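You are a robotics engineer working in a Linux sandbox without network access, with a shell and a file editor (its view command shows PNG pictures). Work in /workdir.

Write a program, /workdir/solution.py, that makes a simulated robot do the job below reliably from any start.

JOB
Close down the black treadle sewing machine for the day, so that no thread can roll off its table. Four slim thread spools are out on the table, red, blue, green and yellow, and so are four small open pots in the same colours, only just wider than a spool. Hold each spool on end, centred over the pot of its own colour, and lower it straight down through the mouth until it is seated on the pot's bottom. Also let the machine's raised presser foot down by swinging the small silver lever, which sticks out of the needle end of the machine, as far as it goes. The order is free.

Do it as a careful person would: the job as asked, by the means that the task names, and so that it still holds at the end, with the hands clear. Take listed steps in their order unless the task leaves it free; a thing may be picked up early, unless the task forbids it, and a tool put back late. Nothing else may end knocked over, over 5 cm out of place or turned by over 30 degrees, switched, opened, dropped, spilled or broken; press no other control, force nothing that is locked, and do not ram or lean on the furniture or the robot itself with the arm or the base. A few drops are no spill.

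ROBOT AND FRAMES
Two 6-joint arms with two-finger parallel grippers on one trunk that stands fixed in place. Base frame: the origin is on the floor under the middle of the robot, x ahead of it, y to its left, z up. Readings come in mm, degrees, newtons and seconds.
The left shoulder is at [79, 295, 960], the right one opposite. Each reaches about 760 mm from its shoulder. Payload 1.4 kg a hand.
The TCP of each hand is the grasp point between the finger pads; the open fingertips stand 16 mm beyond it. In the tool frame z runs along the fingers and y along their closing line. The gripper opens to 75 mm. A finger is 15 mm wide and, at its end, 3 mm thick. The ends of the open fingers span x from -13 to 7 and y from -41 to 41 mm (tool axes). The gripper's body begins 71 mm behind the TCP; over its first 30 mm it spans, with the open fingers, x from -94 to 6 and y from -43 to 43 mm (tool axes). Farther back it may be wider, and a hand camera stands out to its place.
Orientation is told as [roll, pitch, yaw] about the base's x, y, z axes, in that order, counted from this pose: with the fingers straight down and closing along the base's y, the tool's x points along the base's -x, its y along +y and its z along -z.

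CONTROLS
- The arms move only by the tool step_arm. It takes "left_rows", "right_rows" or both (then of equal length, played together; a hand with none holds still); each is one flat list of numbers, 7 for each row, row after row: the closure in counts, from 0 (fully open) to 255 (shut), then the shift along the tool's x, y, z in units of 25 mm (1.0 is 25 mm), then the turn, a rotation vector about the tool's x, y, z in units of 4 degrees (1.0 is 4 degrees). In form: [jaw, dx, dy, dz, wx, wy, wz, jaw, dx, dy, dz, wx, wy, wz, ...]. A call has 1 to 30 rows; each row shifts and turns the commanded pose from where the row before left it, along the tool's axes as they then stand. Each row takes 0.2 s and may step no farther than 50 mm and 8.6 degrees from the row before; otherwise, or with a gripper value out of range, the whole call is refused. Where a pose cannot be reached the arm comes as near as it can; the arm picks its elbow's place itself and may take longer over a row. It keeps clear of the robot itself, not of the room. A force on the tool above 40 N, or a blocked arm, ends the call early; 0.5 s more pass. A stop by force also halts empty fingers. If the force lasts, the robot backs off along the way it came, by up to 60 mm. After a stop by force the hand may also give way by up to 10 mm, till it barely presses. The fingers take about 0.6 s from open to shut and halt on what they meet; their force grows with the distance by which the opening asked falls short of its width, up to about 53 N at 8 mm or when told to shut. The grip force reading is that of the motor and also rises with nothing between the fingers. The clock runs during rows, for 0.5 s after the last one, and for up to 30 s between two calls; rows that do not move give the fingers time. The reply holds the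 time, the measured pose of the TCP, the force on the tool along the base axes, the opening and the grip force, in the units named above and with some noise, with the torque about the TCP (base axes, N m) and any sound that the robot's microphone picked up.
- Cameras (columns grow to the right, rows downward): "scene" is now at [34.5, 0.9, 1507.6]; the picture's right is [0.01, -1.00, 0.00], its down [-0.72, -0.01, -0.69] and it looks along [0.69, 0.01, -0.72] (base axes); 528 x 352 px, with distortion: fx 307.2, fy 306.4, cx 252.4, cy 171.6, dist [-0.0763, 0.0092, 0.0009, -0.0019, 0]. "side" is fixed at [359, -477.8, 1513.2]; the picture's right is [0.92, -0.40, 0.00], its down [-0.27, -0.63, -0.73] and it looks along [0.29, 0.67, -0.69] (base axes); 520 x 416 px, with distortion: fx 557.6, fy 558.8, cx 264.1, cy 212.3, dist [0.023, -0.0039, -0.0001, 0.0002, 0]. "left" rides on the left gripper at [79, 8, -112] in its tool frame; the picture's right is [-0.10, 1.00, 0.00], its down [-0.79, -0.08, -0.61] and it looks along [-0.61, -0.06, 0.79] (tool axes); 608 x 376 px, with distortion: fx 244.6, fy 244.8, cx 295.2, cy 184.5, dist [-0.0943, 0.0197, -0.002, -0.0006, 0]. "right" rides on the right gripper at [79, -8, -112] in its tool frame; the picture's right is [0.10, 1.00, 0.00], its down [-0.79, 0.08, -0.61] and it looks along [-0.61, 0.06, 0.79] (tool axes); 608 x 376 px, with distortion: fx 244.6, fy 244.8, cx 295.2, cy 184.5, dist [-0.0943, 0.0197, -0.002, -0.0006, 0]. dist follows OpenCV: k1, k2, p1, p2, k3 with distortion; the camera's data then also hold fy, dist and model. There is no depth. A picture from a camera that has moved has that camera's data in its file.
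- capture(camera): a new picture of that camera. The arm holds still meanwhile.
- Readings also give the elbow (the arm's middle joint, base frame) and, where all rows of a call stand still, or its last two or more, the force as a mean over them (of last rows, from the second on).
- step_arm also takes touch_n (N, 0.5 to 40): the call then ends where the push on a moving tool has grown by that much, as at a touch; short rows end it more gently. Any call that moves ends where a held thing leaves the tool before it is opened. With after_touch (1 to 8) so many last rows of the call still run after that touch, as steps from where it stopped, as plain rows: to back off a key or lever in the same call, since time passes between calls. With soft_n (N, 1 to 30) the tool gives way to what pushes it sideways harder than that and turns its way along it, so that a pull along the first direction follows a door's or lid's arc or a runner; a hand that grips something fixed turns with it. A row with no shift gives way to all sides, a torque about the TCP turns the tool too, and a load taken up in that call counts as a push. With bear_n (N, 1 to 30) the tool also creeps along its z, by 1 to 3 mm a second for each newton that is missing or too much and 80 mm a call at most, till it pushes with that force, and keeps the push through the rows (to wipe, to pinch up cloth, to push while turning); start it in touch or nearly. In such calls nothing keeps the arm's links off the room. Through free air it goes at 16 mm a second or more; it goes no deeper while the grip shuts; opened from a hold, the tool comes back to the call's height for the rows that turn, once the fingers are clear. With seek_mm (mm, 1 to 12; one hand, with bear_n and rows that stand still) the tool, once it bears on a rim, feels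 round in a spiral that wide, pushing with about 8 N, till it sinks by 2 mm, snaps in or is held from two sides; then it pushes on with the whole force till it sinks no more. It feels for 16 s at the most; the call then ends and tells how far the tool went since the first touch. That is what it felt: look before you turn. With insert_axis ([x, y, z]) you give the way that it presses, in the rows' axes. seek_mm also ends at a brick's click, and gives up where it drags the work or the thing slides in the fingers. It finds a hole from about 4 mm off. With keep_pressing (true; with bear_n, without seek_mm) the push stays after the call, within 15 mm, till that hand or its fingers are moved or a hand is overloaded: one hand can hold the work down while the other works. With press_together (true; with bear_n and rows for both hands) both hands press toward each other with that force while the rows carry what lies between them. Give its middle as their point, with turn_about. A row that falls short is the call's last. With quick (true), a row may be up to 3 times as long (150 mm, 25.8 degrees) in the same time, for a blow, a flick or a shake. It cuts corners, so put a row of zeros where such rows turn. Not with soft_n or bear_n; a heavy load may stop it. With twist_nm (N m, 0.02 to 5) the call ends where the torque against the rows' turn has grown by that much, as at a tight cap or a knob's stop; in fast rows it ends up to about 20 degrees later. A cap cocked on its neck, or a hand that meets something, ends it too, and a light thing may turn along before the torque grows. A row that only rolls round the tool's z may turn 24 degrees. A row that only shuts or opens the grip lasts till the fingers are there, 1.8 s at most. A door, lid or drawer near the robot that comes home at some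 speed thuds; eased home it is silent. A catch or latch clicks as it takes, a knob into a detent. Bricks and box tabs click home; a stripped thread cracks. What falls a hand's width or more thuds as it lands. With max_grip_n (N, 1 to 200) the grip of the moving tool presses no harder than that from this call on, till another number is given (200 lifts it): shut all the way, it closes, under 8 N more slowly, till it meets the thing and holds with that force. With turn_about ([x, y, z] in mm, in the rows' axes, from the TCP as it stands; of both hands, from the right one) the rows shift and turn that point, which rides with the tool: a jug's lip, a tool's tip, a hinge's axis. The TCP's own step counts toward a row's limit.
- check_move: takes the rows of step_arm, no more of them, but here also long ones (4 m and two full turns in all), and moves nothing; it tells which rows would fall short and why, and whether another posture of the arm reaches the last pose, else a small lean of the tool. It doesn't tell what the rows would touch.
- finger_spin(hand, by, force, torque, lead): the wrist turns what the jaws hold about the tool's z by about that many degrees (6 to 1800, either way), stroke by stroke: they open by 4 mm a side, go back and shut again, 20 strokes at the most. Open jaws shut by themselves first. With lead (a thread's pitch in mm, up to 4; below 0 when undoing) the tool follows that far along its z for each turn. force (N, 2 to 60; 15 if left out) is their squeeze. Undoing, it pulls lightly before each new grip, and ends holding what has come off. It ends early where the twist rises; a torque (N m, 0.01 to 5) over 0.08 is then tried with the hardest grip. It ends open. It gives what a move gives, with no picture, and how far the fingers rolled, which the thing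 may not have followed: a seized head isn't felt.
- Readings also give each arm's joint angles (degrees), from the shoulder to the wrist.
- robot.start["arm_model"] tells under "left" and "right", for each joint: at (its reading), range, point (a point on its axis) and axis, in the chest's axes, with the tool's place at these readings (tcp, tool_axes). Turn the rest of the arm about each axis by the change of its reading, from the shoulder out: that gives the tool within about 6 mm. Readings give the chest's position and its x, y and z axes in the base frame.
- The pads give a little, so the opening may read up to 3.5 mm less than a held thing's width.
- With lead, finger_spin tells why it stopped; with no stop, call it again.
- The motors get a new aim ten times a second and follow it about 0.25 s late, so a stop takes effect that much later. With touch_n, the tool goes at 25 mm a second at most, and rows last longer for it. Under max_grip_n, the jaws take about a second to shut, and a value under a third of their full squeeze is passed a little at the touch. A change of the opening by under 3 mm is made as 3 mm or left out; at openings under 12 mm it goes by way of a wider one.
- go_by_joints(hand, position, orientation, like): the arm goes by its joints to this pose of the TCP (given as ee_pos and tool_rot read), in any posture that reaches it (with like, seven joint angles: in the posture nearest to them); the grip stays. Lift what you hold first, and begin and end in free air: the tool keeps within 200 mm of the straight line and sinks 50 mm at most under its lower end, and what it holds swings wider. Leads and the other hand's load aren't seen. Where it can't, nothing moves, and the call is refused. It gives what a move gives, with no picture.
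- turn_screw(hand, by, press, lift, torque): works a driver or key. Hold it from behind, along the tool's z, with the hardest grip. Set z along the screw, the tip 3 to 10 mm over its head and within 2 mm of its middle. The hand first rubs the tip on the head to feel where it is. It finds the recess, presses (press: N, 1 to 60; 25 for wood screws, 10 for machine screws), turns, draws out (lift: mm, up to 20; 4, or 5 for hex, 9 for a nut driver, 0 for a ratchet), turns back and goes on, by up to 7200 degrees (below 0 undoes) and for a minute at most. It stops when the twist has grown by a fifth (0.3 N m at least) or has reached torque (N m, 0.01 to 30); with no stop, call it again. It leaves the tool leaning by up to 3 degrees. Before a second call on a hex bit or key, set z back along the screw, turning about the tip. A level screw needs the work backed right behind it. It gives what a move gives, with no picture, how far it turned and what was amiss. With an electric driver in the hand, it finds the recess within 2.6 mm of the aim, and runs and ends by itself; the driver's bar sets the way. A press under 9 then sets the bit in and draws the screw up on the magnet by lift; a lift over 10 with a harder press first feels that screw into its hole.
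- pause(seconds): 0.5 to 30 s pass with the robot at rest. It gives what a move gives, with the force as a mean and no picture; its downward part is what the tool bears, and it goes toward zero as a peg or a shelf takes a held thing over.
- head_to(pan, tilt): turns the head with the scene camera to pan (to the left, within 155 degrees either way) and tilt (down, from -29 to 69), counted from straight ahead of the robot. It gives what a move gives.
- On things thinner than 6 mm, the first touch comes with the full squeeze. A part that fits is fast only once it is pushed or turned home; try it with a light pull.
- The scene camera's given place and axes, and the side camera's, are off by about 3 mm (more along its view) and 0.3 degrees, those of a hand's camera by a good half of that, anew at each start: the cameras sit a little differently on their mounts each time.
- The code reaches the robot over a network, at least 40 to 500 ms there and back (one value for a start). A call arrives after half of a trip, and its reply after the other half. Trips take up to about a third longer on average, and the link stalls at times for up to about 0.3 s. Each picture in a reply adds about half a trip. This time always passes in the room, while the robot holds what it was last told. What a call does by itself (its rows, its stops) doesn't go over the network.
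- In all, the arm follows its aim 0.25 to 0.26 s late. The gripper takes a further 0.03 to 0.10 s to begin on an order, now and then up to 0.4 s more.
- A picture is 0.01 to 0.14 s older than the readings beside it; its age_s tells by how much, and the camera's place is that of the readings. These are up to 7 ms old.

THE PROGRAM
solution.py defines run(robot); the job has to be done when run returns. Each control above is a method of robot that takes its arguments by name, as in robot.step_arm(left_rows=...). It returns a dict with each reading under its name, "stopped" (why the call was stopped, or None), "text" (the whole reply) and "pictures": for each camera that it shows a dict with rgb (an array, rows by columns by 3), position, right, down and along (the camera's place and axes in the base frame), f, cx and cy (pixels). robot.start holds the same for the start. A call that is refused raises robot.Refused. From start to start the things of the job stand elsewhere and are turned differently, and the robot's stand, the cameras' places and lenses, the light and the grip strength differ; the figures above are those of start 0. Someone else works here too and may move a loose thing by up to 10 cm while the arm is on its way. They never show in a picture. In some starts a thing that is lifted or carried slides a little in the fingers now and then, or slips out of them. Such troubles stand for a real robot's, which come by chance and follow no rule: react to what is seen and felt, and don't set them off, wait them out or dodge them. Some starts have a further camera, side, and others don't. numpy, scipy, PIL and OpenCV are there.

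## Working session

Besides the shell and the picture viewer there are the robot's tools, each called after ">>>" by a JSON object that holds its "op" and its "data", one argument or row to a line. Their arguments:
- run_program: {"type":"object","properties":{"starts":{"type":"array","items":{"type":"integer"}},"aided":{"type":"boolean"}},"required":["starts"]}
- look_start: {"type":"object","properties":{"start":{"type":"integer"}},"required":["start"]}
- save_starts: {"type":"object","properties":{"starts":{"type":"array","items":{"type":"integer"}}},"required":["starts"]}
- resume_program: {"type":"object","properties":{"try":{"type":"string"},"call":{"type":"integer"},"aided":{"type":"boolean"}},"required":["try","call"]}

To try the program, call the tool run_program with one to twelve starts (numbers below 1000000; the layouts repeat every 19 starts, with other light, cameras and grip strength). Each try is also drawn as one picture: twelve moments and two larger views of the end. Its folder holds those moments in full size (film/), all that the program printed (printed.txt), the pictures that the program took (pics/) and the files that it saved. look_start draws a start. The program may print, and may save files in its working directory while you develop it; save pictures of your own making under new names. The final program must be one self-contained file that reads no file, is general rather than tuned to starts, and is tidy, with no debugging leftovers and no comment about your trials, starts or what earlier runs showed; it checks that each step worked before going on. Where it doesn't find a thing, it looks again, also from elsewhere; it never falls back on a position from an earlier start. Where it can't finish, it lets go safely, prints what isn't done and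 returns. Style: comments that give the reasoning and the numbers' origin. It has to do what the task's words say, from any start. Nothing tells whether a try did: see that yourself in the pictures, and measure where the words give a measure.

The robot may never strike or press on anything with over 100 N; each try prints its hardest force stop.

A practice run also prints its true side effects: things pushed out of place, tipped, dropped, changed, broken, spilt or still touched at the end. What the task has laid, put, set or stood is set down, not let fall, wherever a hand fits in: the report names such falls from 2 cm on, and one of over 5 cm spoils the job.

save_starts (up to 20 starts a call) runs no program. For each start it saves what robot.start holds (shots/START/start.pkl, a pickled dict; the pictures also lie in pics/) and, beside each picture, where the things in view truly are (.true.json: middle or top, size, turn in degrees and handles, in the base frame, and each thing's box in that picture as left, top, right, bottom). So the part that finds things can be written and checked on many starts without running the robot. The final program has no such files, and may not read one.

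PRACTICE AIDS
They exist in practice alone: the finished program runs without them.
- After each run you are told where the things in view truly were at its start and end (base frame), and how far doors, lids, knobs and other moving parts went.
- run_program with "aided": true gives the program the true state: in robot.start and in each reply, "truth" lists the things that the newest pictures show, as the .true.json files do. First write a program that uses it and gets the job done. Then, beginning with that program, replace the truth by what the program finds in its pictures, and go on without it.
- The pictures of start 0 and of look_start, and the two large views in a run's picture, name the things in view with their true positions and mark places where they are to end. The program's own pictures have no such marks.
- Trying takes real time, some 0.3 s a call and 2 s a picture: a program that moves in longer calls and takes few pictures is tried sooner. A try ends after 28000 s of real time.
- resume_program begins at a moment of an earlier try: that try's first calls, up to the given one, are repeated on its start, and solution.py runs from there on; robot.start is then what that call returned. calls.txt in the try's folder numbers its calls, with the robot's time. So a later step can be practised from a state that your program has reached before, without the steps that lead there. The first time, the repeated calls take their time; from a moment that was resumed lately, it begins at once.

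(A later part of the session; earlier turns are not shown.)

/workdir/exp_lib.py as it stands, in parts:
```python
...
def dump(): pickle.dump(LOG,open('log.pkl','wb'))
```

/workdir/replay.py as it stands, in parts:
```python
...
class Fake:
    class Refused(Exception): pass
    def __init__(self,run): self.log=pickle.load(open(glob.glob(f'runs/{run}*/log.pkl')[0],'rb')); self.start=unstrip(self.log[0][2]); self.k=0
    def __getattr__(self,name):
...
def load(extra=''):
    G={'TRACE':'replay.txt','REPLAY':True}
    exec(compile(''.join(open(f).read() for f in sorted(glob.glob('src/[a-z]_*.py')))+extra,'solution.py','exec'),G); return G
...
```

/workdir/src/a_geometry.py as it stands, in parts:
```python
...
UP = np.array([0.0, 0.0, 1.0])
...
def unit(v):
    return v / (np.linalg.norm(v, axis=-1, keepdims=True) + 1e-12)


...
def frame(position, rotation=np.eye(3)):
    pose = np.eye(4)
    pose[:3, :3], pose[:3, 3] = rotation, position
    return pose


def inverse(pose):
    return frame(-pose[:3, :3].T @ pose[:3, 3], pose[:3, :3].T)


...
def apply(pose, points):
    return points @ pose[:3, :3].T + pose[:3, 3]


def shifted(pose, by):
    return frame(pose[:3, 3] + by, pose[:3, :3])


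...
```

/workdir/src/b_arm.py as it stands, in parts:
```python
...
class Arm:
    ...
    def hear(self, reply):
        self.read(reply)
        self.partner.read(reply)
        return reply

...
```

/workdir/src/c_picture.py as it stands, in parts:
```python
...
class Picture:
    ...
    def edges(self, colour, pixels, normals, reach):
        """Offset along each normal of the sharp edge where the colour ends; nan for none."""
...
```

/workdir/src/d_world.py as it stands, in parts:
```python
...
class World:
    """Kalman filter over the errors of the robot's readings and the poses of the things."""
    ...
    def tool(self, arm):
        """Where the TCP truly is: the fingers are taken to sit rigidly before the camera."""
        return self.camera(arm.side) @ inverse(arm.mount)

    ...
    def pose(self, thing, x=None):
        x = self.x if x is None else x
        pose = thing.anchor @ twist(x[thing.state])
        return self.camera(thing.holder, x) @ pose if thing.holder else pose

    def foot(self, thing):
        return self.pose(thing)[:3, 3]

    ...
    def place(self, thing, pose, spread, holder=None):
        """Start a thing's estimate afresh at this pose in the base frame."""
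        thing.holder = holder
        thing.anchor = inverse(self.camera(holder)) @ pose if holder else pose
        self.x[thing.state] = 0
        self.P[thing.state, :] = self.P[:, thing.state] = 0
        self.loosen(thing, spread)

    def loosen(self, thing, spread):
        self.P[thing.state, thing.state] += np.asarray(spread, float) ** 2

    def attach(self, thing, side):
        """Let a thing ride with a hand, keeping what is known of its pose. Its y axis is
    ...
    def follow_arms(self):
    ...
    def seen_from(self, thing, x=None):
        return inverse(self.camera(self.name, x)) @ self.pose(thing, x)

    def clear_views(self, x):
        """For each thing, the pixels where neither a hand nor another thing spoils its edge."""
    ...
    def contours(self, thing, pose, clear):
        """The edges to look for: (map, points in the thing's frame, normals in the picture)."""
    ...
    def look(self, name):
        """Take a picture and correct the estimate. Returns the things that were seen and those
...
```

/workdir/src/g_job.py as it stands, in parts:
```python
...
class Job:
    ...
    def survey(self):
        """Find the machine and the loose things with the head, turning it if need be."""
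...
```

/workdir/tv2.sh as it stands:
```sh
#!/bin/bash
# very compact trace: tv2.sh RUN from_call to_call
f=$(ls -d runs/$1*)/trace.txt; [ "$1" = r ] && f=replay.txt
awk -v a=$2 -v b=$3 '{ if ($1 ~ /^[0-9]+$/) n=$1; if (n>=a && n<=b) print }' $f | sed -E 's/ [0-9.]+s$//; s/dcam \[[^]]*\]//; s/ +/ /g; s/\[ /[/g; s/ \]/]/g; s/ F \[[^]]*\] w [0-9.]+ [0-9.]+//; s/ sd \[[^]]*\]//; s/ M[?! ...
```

View /workdir/v/z.png

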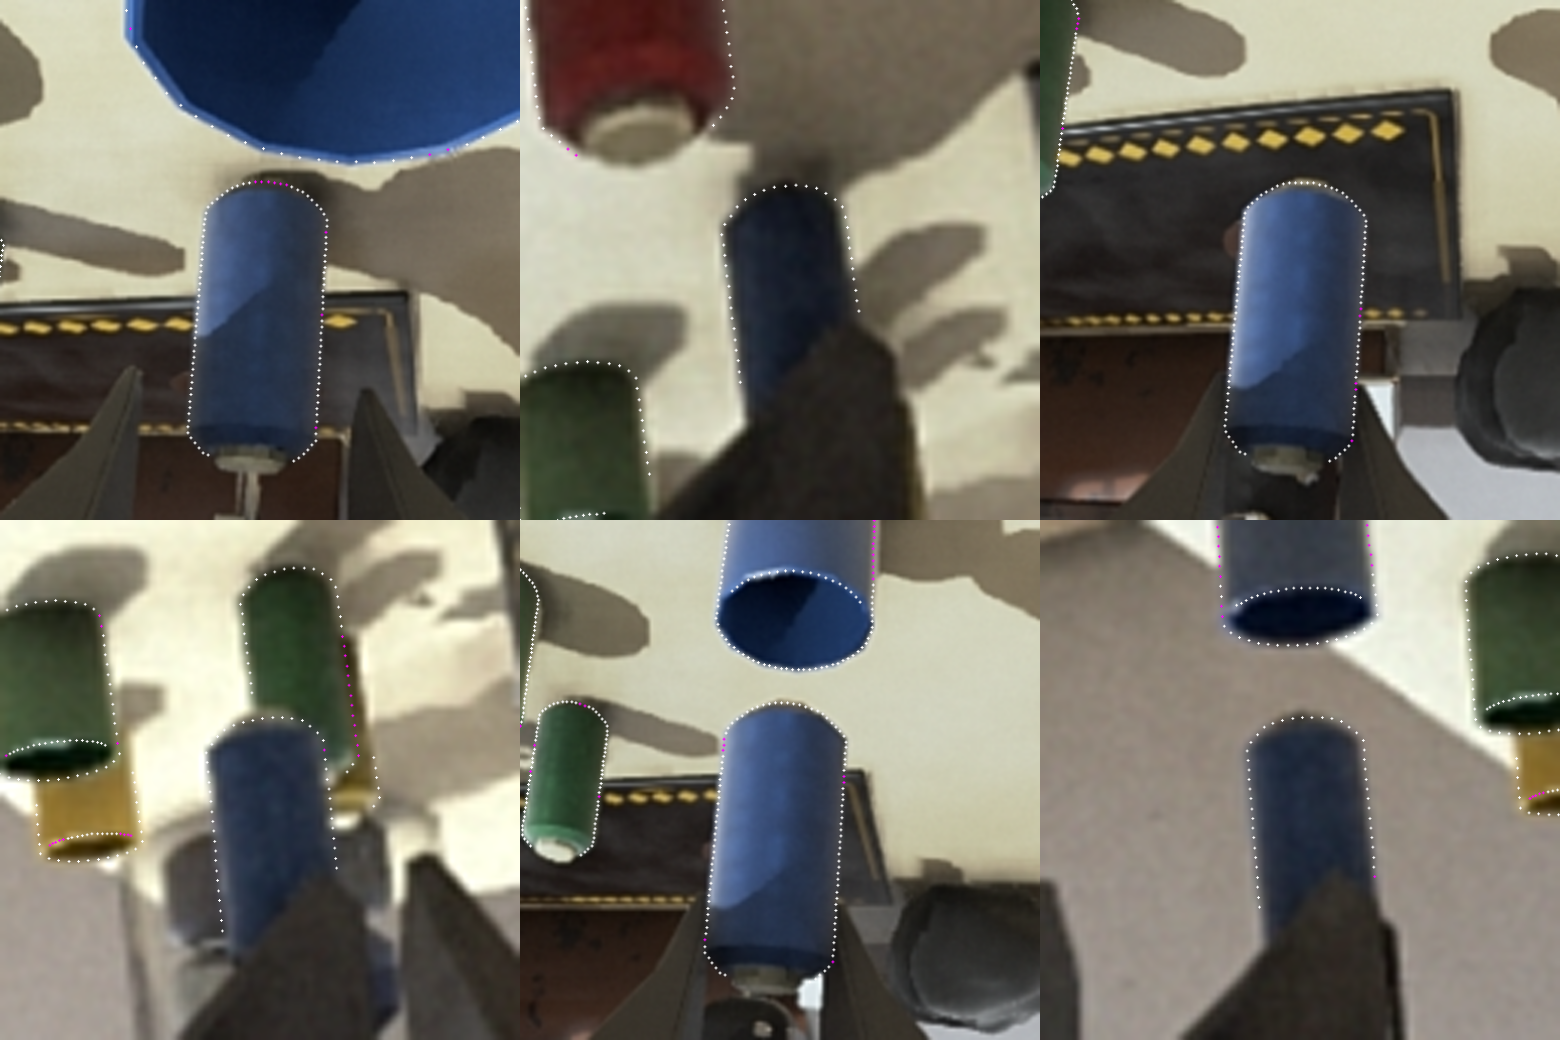

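```bash
cd /workdir && ./tv2.sh 014_start12 7 80 's/ (rs|bs|gs|ys|bp|gp|yp)[?!]?[0-9]+\/[0-9]+/&/g' | cut -c1-190 | tail -52
```

```text
25 step L 7 {'max_grip_n': 22} t49 [592.7, 89.2, 819.0] 
26 step L 18 t53 [593.4, 89.6, 881.9] 
27 LOOK left rs97/106 bs85/98 gs74/78 ys64/78 gp126/134 | rel [79.1 -15.9 62.4] tilt [-1.2 0.9] inhand [0.8 1.1 0.5]
28 LOOK right rs?16/50 bs75/75 gs11/11 rp85/86 bp119/122 gp32/32 | rel [79.3 -16. 62.] tilt [-0.5 0.7] inhand [0.2 1.1 1.2]
29 go_b L 0 t56 [592.7, 89.1, 880.9] 
30 step L 30 t63 [514.6, 105.8, 882.8] 
31 step L 3 t65 [514.4, 106.1, 881.8] 
32 LOOK left rs91/99 bs69/73 gs55/60 ys53/59 rp118/140 bp101/140 gp110/113 yp97/103 | rel [1.9 -0. 63.3] tilt [-1.7 0.5] inhand [1.3 1. 1.2]
33 LOOK right rs30/51 bs75/75 gs11/11 rp85/85 bp120/122 gp31/31 | rel [1.4 0.2 63.7] tilt [-1.7 0.4] inhand [1.4 1. 0.8]
34 step L 12 t69 [517.7, 105.7, 863.1] 
35 LOOK left rs63/75 bs52/54 gs58/62 ys53/60 rp98/110 bp96/140 gp112/115 yp103/105 | rel [-0.3 1. 44.] tilt [2.6 -1.] inhand [1.9 1. 0.8]
36 LOOK right rs?13/36 bs75/75 gs10/10 rp73/73 bp119/122 gp31/31 | rel [-0.3 1. 44.1] tilt [2.9 -1.2] inhand [1.6 1. 0.9]
37 step L 11 t73 [516.1, 105.8, 854.7] 
38 LOOK left rs65/68 bs45/45 gs60/63 ys57/62 rp100/112 bp95/140 gp113/116 yp103/106 MOVED ['rs'] | rel [7.7 -2. 36.8] tilt [-9.1 3.7] inhand [4.7 1.1 -0.2]
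39 LOOK right rs!7/32 bs75/75 gs10/10 rp63/65 bp119/122 gp31/31 | rel [7.5 -1.9 36.9] tilt [-9.1 3.7] inhand [4.7 1.1 -0.2]
40 step L 8 t77 [518.7, 103.1, 850.9] 
41 LOOK left rs67/68 bs45/47 gs60/65 ys58/63 rp99/113 bp100/140 gp117/119 yp101/108 | rel [10.5 -4. 32.3] tilt [-9.1 3.5] inhand [4.4 1.1 0.3]
42 LOOK right rs!7/28 bs75/75 gs10/10 rp53/54 bp118/122 gp31/31 | rel [10.4 -3.9 32.3] tilt [-9.1 3.5] inhand [4.4 1.1 0.3]
TRIAL lean 4 [3.1 0.1] cross [-3.1 0.8] -> [7.7 1.2 -1.1] true [3.5 0.6 0.4] tilt 6/0 | push -> [11.1 0.4 -5.7] true [6.1 -0.4 -4.6] tilt 6/0 IN pot [0.3 -0.2]
43 step L 9 t81 [517.7, 103.6, 863.5] 
44 step L 26 t87 [525.7, 99.4, 864.2] 
45 LOOK left rs63/68 bs24/24 gs55/63 ys59/64 rp84/104 bp89/136 gp114/115 yp106/108 | rel [3.7 -2.9 46.8] tilt [6.5 -2.2] inhand [4. 1.1 0.7]
46 LOOK right rs!7/45 bs75/75 gs10/10 rp72/75 bp119/122 gp31/31 | rel [3.6 -2.9 46.8] tilt [6.5 -2.2] inhand [4. 1.1 0.7]
47 step L 8 t91 [524.3, 101.7, 864.3] 
48 step L 8 t94 [521.8, 101.7, 860.7] 
49 LOOK left rs58/60 bs18/18 gs63/65 ys59/64 rp88/100 bp90/136 gp113/115 yp106/108 | rel [-0.3 -1.9 44.4] tilt [7.7 -2.3] inhand [3.8 1.1 0.8]
50 LOOK right rs?12/40 bs75/75 gs10/10 rp71/72 bp118/122 gp31/31 | rel [-0.8 -1.7 44.6] tilt [7.9 -2.3] inhand [4.1 1.1 0.7]
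51 step L 8 t98 [523.0, 101.9, 863.8] 
52 step L 6 t102 [522.6, 102.3, 865.1] 
53 LOOK left rs64/69 bs16/16 gs61/63 ys58/64 rp78/99 bp88/134 gp111/113 yp105/106 | rel [-0.7 -0.2 47.1] tilt [8.2 -2.8] inhand [3.9 1.2 0.6]
54 LOOK right rs!11/43 bs76/76 gs10/10 rp75/75 bp119/122 gp31/31 | rel [-0.8 -0.2 47.2] tilt [8.2 -2.9] inhand [3.9 1.2 0.6]
55 step L 6 t106 [522.7, 101.0, 862.2] 
56 step L 8 t110 [522.7, 101.2, 862.9] 
57 step L 12 t113 [521.2, 102.5, 851.5] 
58 LOOK left rs49/50 gs61/66 ys60/66 rp74/104 bp91/138 gp114/116 yp107/108 | rel [-2.7 0.3 34.4] tilt [9.5 -3.4] inhand [3.9 1.2 0.6]
59 LOOK right rs!4/28 bs75/75 gs10/10 rp45/46 bp118/122 gp31/31 | rel [-2.8 0.3 34.5] tilt [9.5 -3.4] inhand [3.9 1.2 0.6]
60 step L 8 t117 [521.9, 101.7, 851.4] 
61 LOOK left rs52/53 gs62/66 ys60/66 rp67/106 bp89/139 gp113/116 yp108/109 | rel [-1.5 0.1 34.2] tilt [9.4 -3.6] inhand [3.9 1.2 0.5]
62 LOOK right rs!3/30 bs75/75 gs9/11 rp47/48 bp119/122 gp31/31 | rel [-1.7 0.2 34.4] tilt [9.4 -3.6] inhand [3.9 1.2 0.5]
TRIAL lean 7 [8.8 0.4] cross [-2.9 -1.2] -> [-2.7 -0.8 -3.5] true [-5.9 -0.7 0.4] tilt 24/0 | push -> [-1.7 -0.5 -3.6] true [-5.8 -0.6 0.4] tilt 24/0 blocked pot [-1.2 -0.2]
Traceback (most recent call last):
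 File "solution.py", line 1560, in run
 try: (globals().get('EXPERIMENT') or Job.run)(Job(Spy(robot)))
 ~~~~~~~~~~~~~~~~~~~~~~~~~~~~~~~~~~~~~~~~^^^^^^^^^^^^^^^^^
 File "solution.py", line 1625, in EXPERIMENT
 job.slide(arm,shifted(world.tool(arm),(8-height())*UP),pace=6)
 ~~~~~~~~~^^^^^^^^^^^^^^^^^^^^^^^^^^^^^^^^^^^^^^^^^^^^^^^^^^^^^
 File "solution.py", line 1205, in slide
 raise Trouble(f"the {arm.side} arm is at the end of its reach")
<run_path>.Trouble: the left arm is at the end of its reach

WALL 387 cpu 11 {'go_by_joints': (6, 21), 'head_to': (1, 3), 'capture': (30, 74), 'step_arm': (25, 279)}
```

```bash
cd /workdir && python3 t13.py 014_start12 27,28,33,38,39,46 x.py red | cut -c1-220
```

```text
27 left est axis [-1.2  0.9] est centre [592.   95.4 850.4] {'name': 'thread spool', 'centre': [593.0, 94.0, 850.0], 'size': [25.0, 24.0, 56.0], 'yaw': -15.0, 'tilt': 1, 'foot_top_z': [822.0, 879.0]}
28 right est axis [-0.5  0.7] est centre [592.4  95.2 850. ] {'name': 'thread spool', 'centre': [593.0, 94.0, 850.0], 'size': [25.0, 24.0, 56.0], 'yaw': -15.0, 'tilt': 1, 'foot_top_z': [822.0, 879.0]}
33 right est axis [-1.7  0.4] est centre [514.2 111.4 851.7] {'name': 'thread spool', 'centre': [513.0, 110.0, 853.0], 'size': [25.0, 24.0, 56.0], 'yaw': -21.0, 'tilt': 0, 'foot_top_z': [824.0, 881.0]}
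38 left est axis [-9.1  3.7] est centre [516.3 110.5 824.4] {'name': 'thread spool', 'centre': [512.0, 111.0, 826.0], 'size': [25.0, 24.0, 56.0], 'yaw': -21.0, 'tilt': 6, 'foot_top_z': [796.0, 855.0]}
39 right est axis [-9.1  3.7] est centre [516.3 110.6 824.5] {'name': 'thread spool', 'centre': [512.0, 111.0, 826.0], 'size': [25.0, 24.0, 56.0], 'yaw': -21.0, 'tilt': 6, 'foot_top_z': [796.0, 855.0]}
46 right est axis [ 6.5 -2.2] est centre [519.1 107.2 834.6] {'name': 'thread spool', 'centre': [512.0, 109.0, 834.0], 'size': [25.0, 24.0, 56.0], 'yaw': -21.0, 'tilt': 22, 'foot_top_z': [803.0, 865.0]}
```

View /workdir/v/z.png

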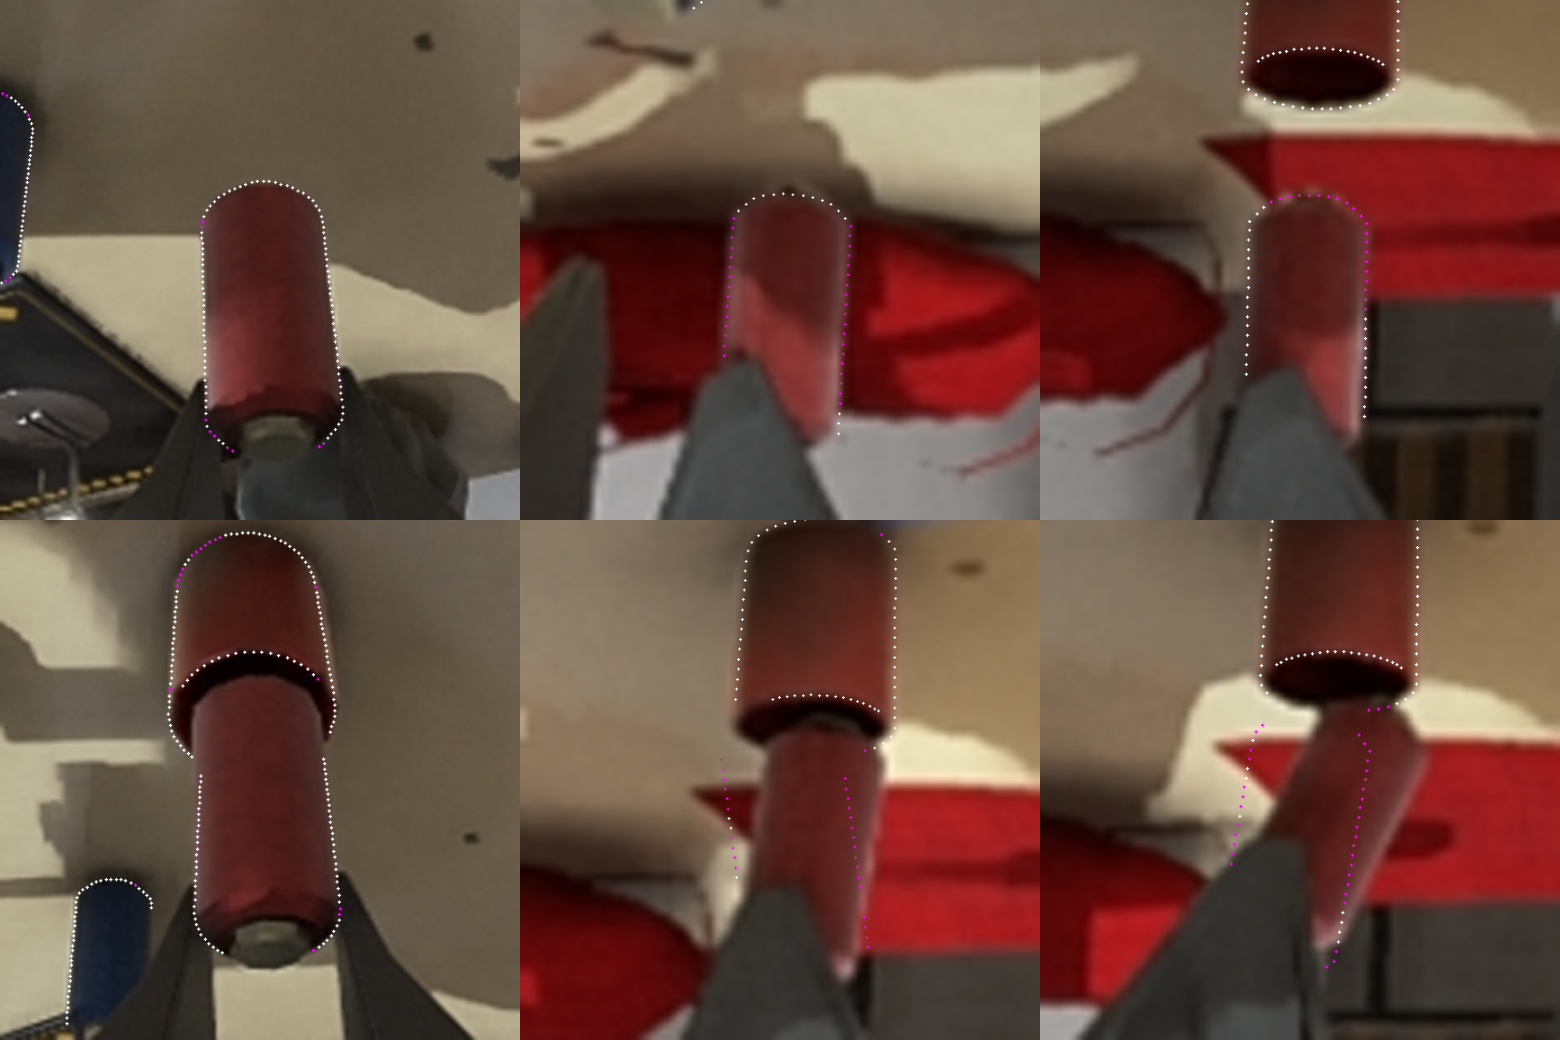

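```bash
cd /workdir && for d in runs/01[2-4]*; do echo "== $d $(grep -c LOOK $d/trace.txt) looks"; grep -B0 MOVED $d/trace.txt | sed -E 's/^([0-9]+) LOOK (left|right|scene) .*MOVED (\[[^]]*\]).*inhand (\[[^]]*\]).*/\1 \2 \3 \4/; s/^([0-9]+) LOOK (left|right|scene) .*MOVED (\[[^]]*\]).*/\1 \2 \3/' | tr '\n' ';' | sed -E 's/ +/ /g' | cut -c1-900; echo; done
```

```text
== runs/012_start0 6 looks

== runs/012_start12 7 looks

== runs/013_start0 258 looks
79 left ['yp'];--;161 left ['rs'] [-7.4 -2. 2.3];--;214 left ['rs'] [-6.6 -1.6 1.8];--;247 left ['rs'] [-7.5 -1.7 2.4];--;273 left ['rs'] [-7.3 -1.5 2.5];--;383 left ['yp'] [-0.1 0.1 -0.7];--;443 right ['gp'];--;479 left ['yp'] [-2. -2.1 2.2];--;500 left ['yp'] [-3.1 -2. 2. ];--;524 left ['yp'] [-2.4 -2. 3.1];

== runs/013_start10 266 looks
176 right ['gp'] [ 0.2 -0.8 0.3];177 left ['gs'] [-1.5 -0.5 6.7];--;213 left ['yp'];--;499 left ['rp'] [ 0.5 0. -0.6];

== runs/013_start4 229 looks
26 left ['gs'] [-0.2 0.5 0.1];--;40 left ['gs'] [0. 0.4 1.5];--;284 right ['gp'] [-4.8 -0.4 2. ];--;454 left ['ys'] [-5.8 -0.3 3.5];--;458 left ['ys'] [-5.1 -0.1 7.4];

== runs/014_start1 127 looks

== runs/014_start10 121 looks

== runs/014_start12 29 looks
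38 left ['rs'] [ 4.7 1.1 -0.2];

== runs/014_start15 25 looks
38 right ['bs'] [ 1.2 -0.1 4.3];--;41 left ['bs'] [-6.1 -0.4 2.9];

== runs/014_start4 115 looks

== runs/014_start7 7 looks
21 left ['yp'];
```

```bash
cd /workdir && ls runs/013_start0 runs/013_start0/film | head -40; cat runs/013_start0/printed.txt | head -20; ls runs/014_start7; cat runs/014_start7/trace.txt | tail -22 | cut -c1-200
```

```text
runs/013_start0:
calls.txt
film
film.png
log.pkl
pics
printed.txt
solution.py
trace.txt

runs/013_start0/film:
00_0s.png
01_33s.png
02_60s.png
03_104s.png
04_134s.png
05_195s.png
06_241s.png
07_335s.png
08_416s.png
09_581s.png
10_684s.png
11_797s.png
the right arm is at the end of its reach
EXC Trouble('holding')
calls.txt
film
film.png
log.pkl
pics
printed.txt
solution.py
trace.txt
TROUBLE in take the left arm is at the end of its reach
Traceback (most recent call last):
  File "solution.py", line 1560, in run
    try: (globals().get('EXPERIMENT') or Job.run)(Job(Spy(robot)))
         ~~~~~~~~~~~~~~~~~~~~~~~~~~~~~~~~~~~~~~~~^^^^^^^^^^^^^^^^^
  File "solution.py", line 1585, in EXPERIMENT
    job.take(arm,spool,take_yaw,pitch)
    ~~~~~~~~^^^^^^^^^^^^^^^^^^^^^^^^^^
  File "solution.py", line 1552, in g
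    try: return f(self, *a, **k)
                ~^^^^^^^^^^^^^^^
  File "solution.py", line 1288, in take
    self.settle(arm, lambda: over(GRIP_DEPTH + 10), 4.5, lambda: watch([arm.side]))
    ~~~~~~~~~~~^^^^^^^^^^^^^^^^^^^^^^^^^^^^^^^^^^^^^^^^^^^^^^^^^^^^^^^^^^^^^^^^^^^^
  File "solution.py", line 1214, in settle
    self.slide(arm, goal())
    ~~~~~~~~~~^^^^^^^^^^^^^
  File "solution.py", line 1205, in slide
    raise Trouble(f"the {arm.side} arm is at the end of its reach")
<run_path>.Trouble: the left arm is at the end of its reach

WALL 107 cpu 5 {'go_by_joints': (5, 14), 'head_to': (1, 2), 'capture': (8, 15), 'step_arm': (7, 71)}
```

```bash
cd /workdir && cat > ol.py <<'EOF'
"""open-loop replay of the estimator: ol.py RUN... [-v]; prints errors against truth while a spool is held"""
import sys,glob,pickle,numpy as np,os
import replay
from multiprocessing import Pool
def go(run,verbose=False,hook=None):
    G=replay.load(); G['TRACE']='/tmp/ol_%s.txt'%run; globals().update({k:G[k] for k in ('apply','inverse','UP','World','shifted','unit','frame')})
    fake=replay.Fake(run); spy=G['Spy'](fake); job=G['Job'](spy); w=job.world; log=fake.log
    while log[fake.k+1][0]!='head_to': n,kw,_=log[fake.k+1]; job.arms['left'].hear(getattr(spy,n)(**kw))
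    job.survey(); rows=[]; out=[]; grips=0
    def true(th):
        c=apply(w.pose(th),(28 if th.kind=='spool' else 19)*UP)
        T=[t for t in spy.truth if t['name']==('thread spool' if th.kind=='spool' else 'bead pot')]
        t=min(T,key=lambda t:np.linalg.norm(t['centre']-c),default=None)
        return t if t is not None and np.linalg.norm(t['centre']-c)<22 else None
    while fake.k+1<len(log):
        n,kw,r=log[fake.k+1]
        if isinstance(r,str): fake.k+=1; spy.n+=1; continue
        if n=='capture':
            seen,missing=w.look(kw['camera'])
            if hook: hook(G,job,w,spy)
            for c,s in w.spools.items():
                if s.holder and true(s) and w.pots[c].anchor is not None and true(w.pots[c]):
                    p=w.pots[c]; ts,tp=true(s),true(p); tool=w.tool(job.arms[s.holder]); o=unit(tool[:3,2]*[1,1,0]); B=np.array([o,np.cross(UP,o),UP])
                    rel=apply(w.pose(s),28*UP)-apply(w.pose(p),19*UP); err=B@(rel-(np.array(ts['centre'])-tp['centre']))
                    tilt=np.degrees(B[:2]@w.pose(s)[:3,2])
                    th=apply(inverse(tool),apply(w.pose(s),28*UP)-B.T@err)
                    rows.append([grips,spy.n,kw['camera']==s.holder,np.hypot(*rel[:2]),rel[2]+19-28-38,*err,*tilt,ts.get('tilt',np.nan),*th,s in w.moved,p in w.moved,s in seen,s in missing])
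                    if verbose: print(spy.n,kw['camera'],c,w.counts.get(s),'MOVED'*(s in w.moved),'POT'*(p in w.moved),'h %.1f'%rows[-1][4],'err',err,'tilt',tilt,ts.get('tilt'),'true in hand',th)
            continue
        job.arms['left'].hear(getattr(spy,n)(**kw)); w.follow_arms()
        if n=='step_arm':
            side='left' if 'left_rows' in kw else 'right'; arm=job.arms[side]; jaw=kw[side+'_rows'][-7]; s=job.load(arm)
            if jaw==255 and not s and kw.get('max_grip_n'):
                s=min((t for t in w.spools.values() if t.anchor is not None),key=lambda t:np.linalg.norm(w.foot(t)+50*UP-w.tool(arm)[:3,3]))
                if np.linalg.norm(w.foot(s)+50*UP-w.tool(arm)[:3,3])<25 and arm.opening>17:
                    grips+=1
                    if hasattr(job,'gripped'): job.gripped(arm,s)
                    else: w.attach(s,side); w.loosen(s,[0.7,2.5,0.7,2.5,1.5,0])
            elif s and (jaw<200 or arm.opening<15):
                p=w.pots[s.colour]
                if arm.opening<15: s.anchor=s.holder=None
                elif np.linalg.norm((w.foot(s)-w.foot(p))[:2])<10: w.place(s,shifted(w.pose(p),4*UP),[1.5,1.5,3,2,2,0]); s.seated=True
                else: w.place(s,frame(np.r_[w.foot(s)[:2],760]),3*World.STANDING)
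            elif s:
                p=w.pots[s.colour]
                if p.anchor is not None and np.linalg.norm((w.foot(s)-w.foot(p))[:2])<15 and min(w.foot(s)[2],getattr(s,'lastz',1e9))<760+39.5: w.loosen(p,1.0*World.STANDING)
                s.lastz=w.foot(s)[2]
    return np.array(rows,float)
if __name__=='__main__':
    runs=[os.path.basename(d) for a in sys.argv[1:] if a[0]!='-' for d in sorted(glob.glob(f'runs/{a}*' if a.isdigit() else f'runs/{a}'))]
    if '-v' in sys.argv: go(runs[0],True); sys.exit()
    np.set_printoptions(precision=1,suppress=True,linewidth=200); allr=[]
    with Pool(4) as pool: res=pool.map(go,runs)
    for run,R in zip(runs,res):
        for g in sorted(set(R[:,0])) if len(R) else []:
            r=R[R[:,0]==g]; near=r[(r[:,3]<15)&(r[:,4]>2)&(r[:,4]<14)&(r[:,2]==0)]
            if not len(near): continue
            dt=near[:,10]-np.hypot(near[:,8],near[:,9]); allr.append(np.c_[near[:,5:8],dt][:8])
            print(run,int(r[0,1]),'n',len(near),'err',near[:,5:8].mean(0),'sd',near[:,5:8].std(0),'tilt true-est %.1f'%dt.mean(),'moved',r[r[:,14]>0,1].astype(int),'pot',r[r[:,15]>0,1].astype(int),'unseen',int((r[:,16]==0).sum()),'inhand range',np.ptp(r[:,11:14],axis=0))
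    A=np.vstack(allr); np.set_printoptions(precision=2); print('mean',A.mean(0),'sd',A.std(0),'rms',np.sqrt((A**2).mean(0)))
EOF
nproc; time python3 ol.py 013 014
```

```text
2
013_start0 26 n 7 err [ 1.  -0.  -0.9] sd [0.4 0.3 0.5] tilt true-est 0.6 moved [] pot [] unseen 1 inhand range [2.1 1.7 3.6]
013_start0 95 n 44 err [ 0.8 -0.  -0.7] sd [0.6 0.4 0.7] tilt true-est 0.9 moved [161 220 247 273] pot [] unseen 2 inhand range [1.8 1.8 2.3]
013_start0 379 n 6 err [ 0.2 -0.1 -0.1] sd [0.5 0.3 0.3] tilt true-est 0.5 moved [] pot [] unseen 1 inhand range [4.2 1.6 2.8]
013_start0 449 n 6 err [ 0.7 -0.  -1.4] sd [0.8 0.4 0.6] tilt true-est 1.7 moved [] pot [] unseen 1 inhand range [7.  1.9 5.2]
013_start10 27 n 19 err [ 0.7 -0.4 -1.1] sd [0.5 0.3 0.4] tilt true-est 1.2 moved [] pot [] unseen 1 inhand range [2.5 1.3 2.4]
013_start10 176 n 1 err [ 1.6 -0.  -1.6] sd [0. 0. 0.] tilt true-est 1.5 moved [177] pot [176] unseen 2 inhand range [1.1 2.9 0.8]
013_start10 219 n 1 err [ 0.  -0.2 -0.1] sd [0. 0. 0.] tilt true-est 0.8 moved [] pot [] unseen 1 inhand range [2.6 1.2 1.3]
013_start10 262 n 45 err [-0.1 -0.7 -0.5] sd [0.4 0.4 0.4] tilt true-est 2.2 moved [] pot [] unseen 3 inhand range [1.8 2.4 3. ]
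013_start4 26 n 1 err [-0.8 -0.1 -1.2] sd [0. 0. 0.] tilt true-est 1.8 moved [] pot [] unseen 2 inhand range [2.  1.8 2. ]
013_start4 70 n 5 err [-0.1 -0.4 -0.3] sd [0.4 0.5 0.3] tilt true-est 0.9 moved [] pot [] unseen 2 inhand range [1.3 3.3 0.9]
013_start4 136 n 16 err [ 0.4 -0.2 -0.1] sd [0.3 0.3 0.3] tilt true-est 0.3 moved [] pot [] unseen 1 inhand range [1.2 1.1 1.3]
013_start4 279 n 35 err [ 2.5 -0.  -1.1] sd [0.4 0.4 0.4] tilt true-est -0.6 moved [] pot [] unseen 3 inhand range [1.4 1.7 2.7]
014_start1 27 n 29 err [-0.1  0.2 -0.3] sd [0.5 0.4 0.3] tilt true-est 3.1 moved [] pot [65] unseen 0 inhand range [2.4 2.6 3.3]
014_start10 29 n 25 err [-0.6 -0.3 -0.9] sd [0.6 0.4 0.4] tilt true-est 3.4 moved [] pot [81] unseen 1 inhand range [2.2 2.1 4.7]
014_start12 27 n 4 err [ 4.2  0.4 -0.5] sd [2.7 0.1 1.2] tilt true-est 11.5 moved [38] pot [] unseen 9 inhand range [5.7 1.2 4.8]
014_start15 30 n 4 err [-0.2 -0.   2.5] sd [1.3 0.7 1.9] tilt true-est -0.6 moved [38 46] pot [50] unseen 0 inhand range [9.7 1.7 6.8]
014_start4 30 n 23 err [-0.   0.  -0.6] sd [0.5 0.4 0.4] tilt true-est 1.9 moved [] pot [] unseen 0 inhand range [1.9 2.  2.8]
mean [ 0.62 -0.15 -0.53  1.58] sd [1.24 0.44 0.97 2.66] rms [1.39 0.47 1.1  3.09]
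real	2m56.679s
user	5m21.251s
sys	0m2.253s
```

```bash
cd /workdir && cat > t14.py <<'EOF'
# residuals of outlines by part, pickled
import sys,pickle,numpy as np,ol
from multiprocessing import Pool
def one(run):
    rows=[]
    def hook(G,job,w,spy):
        if w.name=='scene': return
        views=w.clear_views(w.x); p=w.picture
        for t in w.things:
            pose=w.seen_from(t); d=np.linalg.norm(G['apply'](pose,25*G['UP'])); eye=G['inverse'](pose)[:3,3]
            for colour,pts,nr,px in w.contours(t,pose,views[t]):
                off=p.edges(colour,px,nr,3); z=G['apply'](pose,pts)[:,2]
                toward=(pts[:,:2]@eye[:2])/np.linalg.norm(eye[:2])/np.linalg.norm(pts[:,:2],axis=1)
                elev=np.degrees(np.arctan2(eye[2]-28,np.hypot(*eye[:2])))
                for q,o,zz,tw in zip(pts,off,z,toward): rows.append([spy.n,t.kind=='pot',colour=='dark',G['COLOURS'].index(t.colour),(t.holder==w.name)+2*bool(t.holder and t.holder!=w.name)+3*t.seated,d,elev,np.hypot(*q[:2]),q[2],tw,o,o*zz/p.data['f']])
    ol.go(run,hook=hook); return np.array(rows,np.float32)
if __name__=='__main__':
    with Pool(2) as pool: pickle.dump(dict(zip(sys.argv[1:],pool.map(one,sys.argv[1:]))),open('t14.pkl','wb'))
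EOF
cat > t15.py <<'EOF'
import pickle,numpy as np
D=pickle.load(open('t14.pkl','rb')); R=np.vstack(list(D.values()))
n,pot,dark,col,hold,d,elev,r,h,tw,px,mm=R.T
def show(name,m):
    out=name.ljust(26)
    parts=[('foot',(h<3.1)),('ch0',(h>=3.1)&(h<6.1)),('lo',(h>=6.1)&(h<6.3)&(tw>0.3)),('s1',(h>6.3)&(h<21)),('s2',(h>=21)&(h<35)),('s3',(h>=35)&(h<50.1)),('hi',(h>=50.1)&(h<50.3)),('ch1',(h>=50.3)&(h<53.4)),('top',h>=53.4)]
    if (pot[m]==1).all(): parts=[('foot',(h<0.7)&(dark==0)),('s1',(h>.7)&(h<13)),('s2',(h>=13)&(h<26)),('s3',(h>=26)&(h<38)&(dark==0)),('far',(h>38.2)&(dark==0)),('mouth',dark==1)]
    for k,q in parts:
        v=mm[m&q]
        out+=' %s %5.2f/%.2f(%2d%%)'%(k,np.nanmedian(v),np.nanmedian(abs(v-np.nanmedian(v)))*1.48,100*np.isfinite(v).mean()) if len(v)>30 else ' '+k+' -'
    print(out)
for nm,k in (('spool',0),('pot',1)):
    for lo,hi in ((0,120),(120,200),(200,300),(300,450)):
        for e0,e1 in ((-20,20),(20,40),(40,90)):
            m=(pot==k)&(hold==0)&(d>lo)&(d<=hi)&(elev>e0)&(elev<=e1)
            if m.sum()>1500: show(f'{nm} d{lo} e{e0} n{m.sum()}',m)
for run,X in D.items():
    sel=np.zeros(len(R),bool); i0=sum(len(D[k]) for k in list(D)[:list(D).index(run)]); sel[i0:i0+len(X)]=True
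    show('own '+run,sel&(hold==1)); show('obs '+run,sel&(hold==2))
EOF
time python3 t14.py 014_start1/ 014_start4 014_start10 013_start10 2>&1 | tail -3; python3 t15.py
```

```text
    raise self._value
IndexError: list index out of range
real	1m42.306s
user	2m18.311s
sys	0m0.785s
Traceback (most recent call last):
  File "/workdir/t15.py", line 2, in <module>
    D=pickle.load(open('t14.pkl','rb')); R=np.vstack(list(D.values()))
                  ~~~~^^^^^^^^^^^^^^^^
FileNotFoundError: [Errno 2] No such file or directory: 't14.pkl'
```

```bash
cd /workdir && sed -i "s|glob.glob(f'runs/{run}\*/log.pkl')\[0\]|sorted(glob.glob(f'runs/{run}*/log.pkl'))[0]|" replay.py && time python3 t14.py 014_start1 014_start4 014_start10 013_start10 2>&1 | tail -3; python3 t15.py
```

```text
spool d120 e20 n2096       foot -0.07/0.42(97%) ch0 -0.05/0.32(98%) lo -0.06/0.22(96%) s1 -0.02/0.24(97%) s2  0.04/0.21(99%) s3 -0.01/0.33(99%) hi -0.06/0.31(98%) ch1 -0.21/0.41(90%) top -0.43/0.24(57%)
spool d200 e-20 n1708      foot -0.18/0.53(95%) ch0 -0.26/0.31(100%) lo - s1 -0.16/0.30(100%) s2 -0.11/0.54(99%) s3  0.13/0.33(93%) hi  0.03/0.19(91%) ch1  0.21/0.22(95%) top -0.10/0.24(94%)
spool d200 e20 n38190      foot -0.21/0.43(99%) ch0 -0.10/0.37(97%) lo -0.12/0.28(99%) s1 -0.12/0.23(99%) s2 -0.16/0.25(99%) s3 -0.08/0.28(99%) hi -0.24/0.35(98%) ch1 -0.21/0.41(83%) top -0.38/0.28(59%)
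spool d300 e-20 n5772      foot  0.18/0.60(100%) ch0 -0.36/0.55(100%) lo -0.66/0.84(98%) s1 -0.17/0.95(99%) s2  0.05/0.52(99%) s3  0.18/0.57(95%) hi  0.07/1.57(90%) ch1 -0.35/0.78(92%) top -0.78/0.35(87%)
spool d300 e20 n23101      foot  0.01/0.70(99%) ch0 -0.43/0.50(99%) lo -0.44/0.40(99%) s1 -0.36/0.40(99%) s2 -0.27/0.46(99%) s3 -0.08/0.66(95%) hi -0.36/0.76(96%) ch1  0.23/0.73(96%) top  0.01/0.76(90%)
pot d120 e20 n10433        foot -0.12/0.26(63%) s1 -0.17/0.37(64%) s2 -0.10/0.25(69%) s3 -0.25/0.28(93%) far -0.25/0.30(98%) mouth -0.28/0.23(96%)
pot d120 e40 n31049        foot -0.08/0.50(86%) s1 -0.07/0.60(88%) s2 -0.00/0.47(93%) s3 -0.15/0.70(94%) far -0.33/0.42(91%) mouth -0.25/0.30(99%)
pot d200 e20 n65658        foot -0.16/0.33(86%) s1 -0.24/0.33(90%) s2 -0.26/0.31(95%) s3 -0.37/0.34(97%) far -0.50/0.32(98%) mouth -0.50/0.26(96%)
pot d200 e40 n9650         foot -0.19/0.27( 8%) s1 -0.86/0.36(17%) s2 -0.54/0.74(64%) s3 -0.10/0.43(98%) far -0.52/0.38(98%) mouth -0.42/0.28(99%)
pot d300 e-20 n8431        foot -0.14/0.25(99%) s1  0.11/0.31(99%) s2 -0.25/0.33(100%) s3 -0.58/0.53(100%) far -0.70/0.45(100%) mouth -0.82/0.41(99%)
pot d300 e20 n59607        foot -0.11/0.30(89%) s1  0.08/0.45(87%) s2 -0.11/0.30(88%) s3 -0.34/0.43(94%) far -0.52/0.38(99%) mouth -0.72/0.36(94%)
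own 014_start1             foot - ch0 - lo  0.13/0.51(100%) s1 -0.22/0.27(100%) s2  0.23/0.57(100%) s3  0.20/0.33(97%) hi  0.21/0.33(99%) ch1  0.09/0.38(95%) top -0.11/0.18(94%)
obs 014_start1             foot -0.43/0.75(100%) ch0 -0.84/0.66(100%) lo - s1 -0.67/0.71(100%) s2 -0.75/0.47(100%) s3 -1.07/0.68(100%) hi - ch1 - top -
own 014_start4             foot - ch0 -0.15/0.14(100%) lo -0.25/0.10(100%) s1 -0.14/0.08(100%) s2 -0.05/0.14(99%) s3  0.06/0.20(97%) hi -0.17/0.21(100%) ch1 -0.02/0.30(87%) top -0.16/0.35(100%)
obs 014_start4             foot -0.39/0.70(100%) ch0 -0.40/0.42(100%) lo - s1 -0.41/0.49(100%) s2 -0.54/0.21(93%) s3 -0.80/0.12(68%) hi - ch1 - top -
own 014_start10            foot - ch0 - lo -0.16/0.19(100%) s1 -0.37/0.24(100%) s2 -0.39/0.19(100%) s3 -0.33/0.25(99%) hi -0.27/0.22(99%) ch1 -0.45/0.39(90%) top -0.62/0.22(35%)
obs 014_start10            foot -0.73/0.84(100%) ch0 -1.20/0.87(100%) lo - s1 -1.16/0.66(97%) s2 -0.97/0.59(89%) s3 -0.10/1.23(29%) hi - ch1 - top -
own 013_start10            foot -0.17/0.14(100%) ch0 - lo -0.02/0.22(100%) s1 -0.20/0.19(99%) s2 -0.23/0.17(99%) s3 -0.20/0.35(99%) hi -0.12/0.28(98%) ch1 -0.22/0.33(92%) top -0.28/0.40(43%)
obs 013_start10            foot -0.27/0.63(100%) ch0 -0.35/0.74(100%) lo - s1 -0.20/0.53(98%) s2 -0.24/0.51(94%) s3 -0.40/0.77(48%) hi - ch1 - top -
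real	1m40.811s
user	2m43.178s
sys	0m0.724s
```

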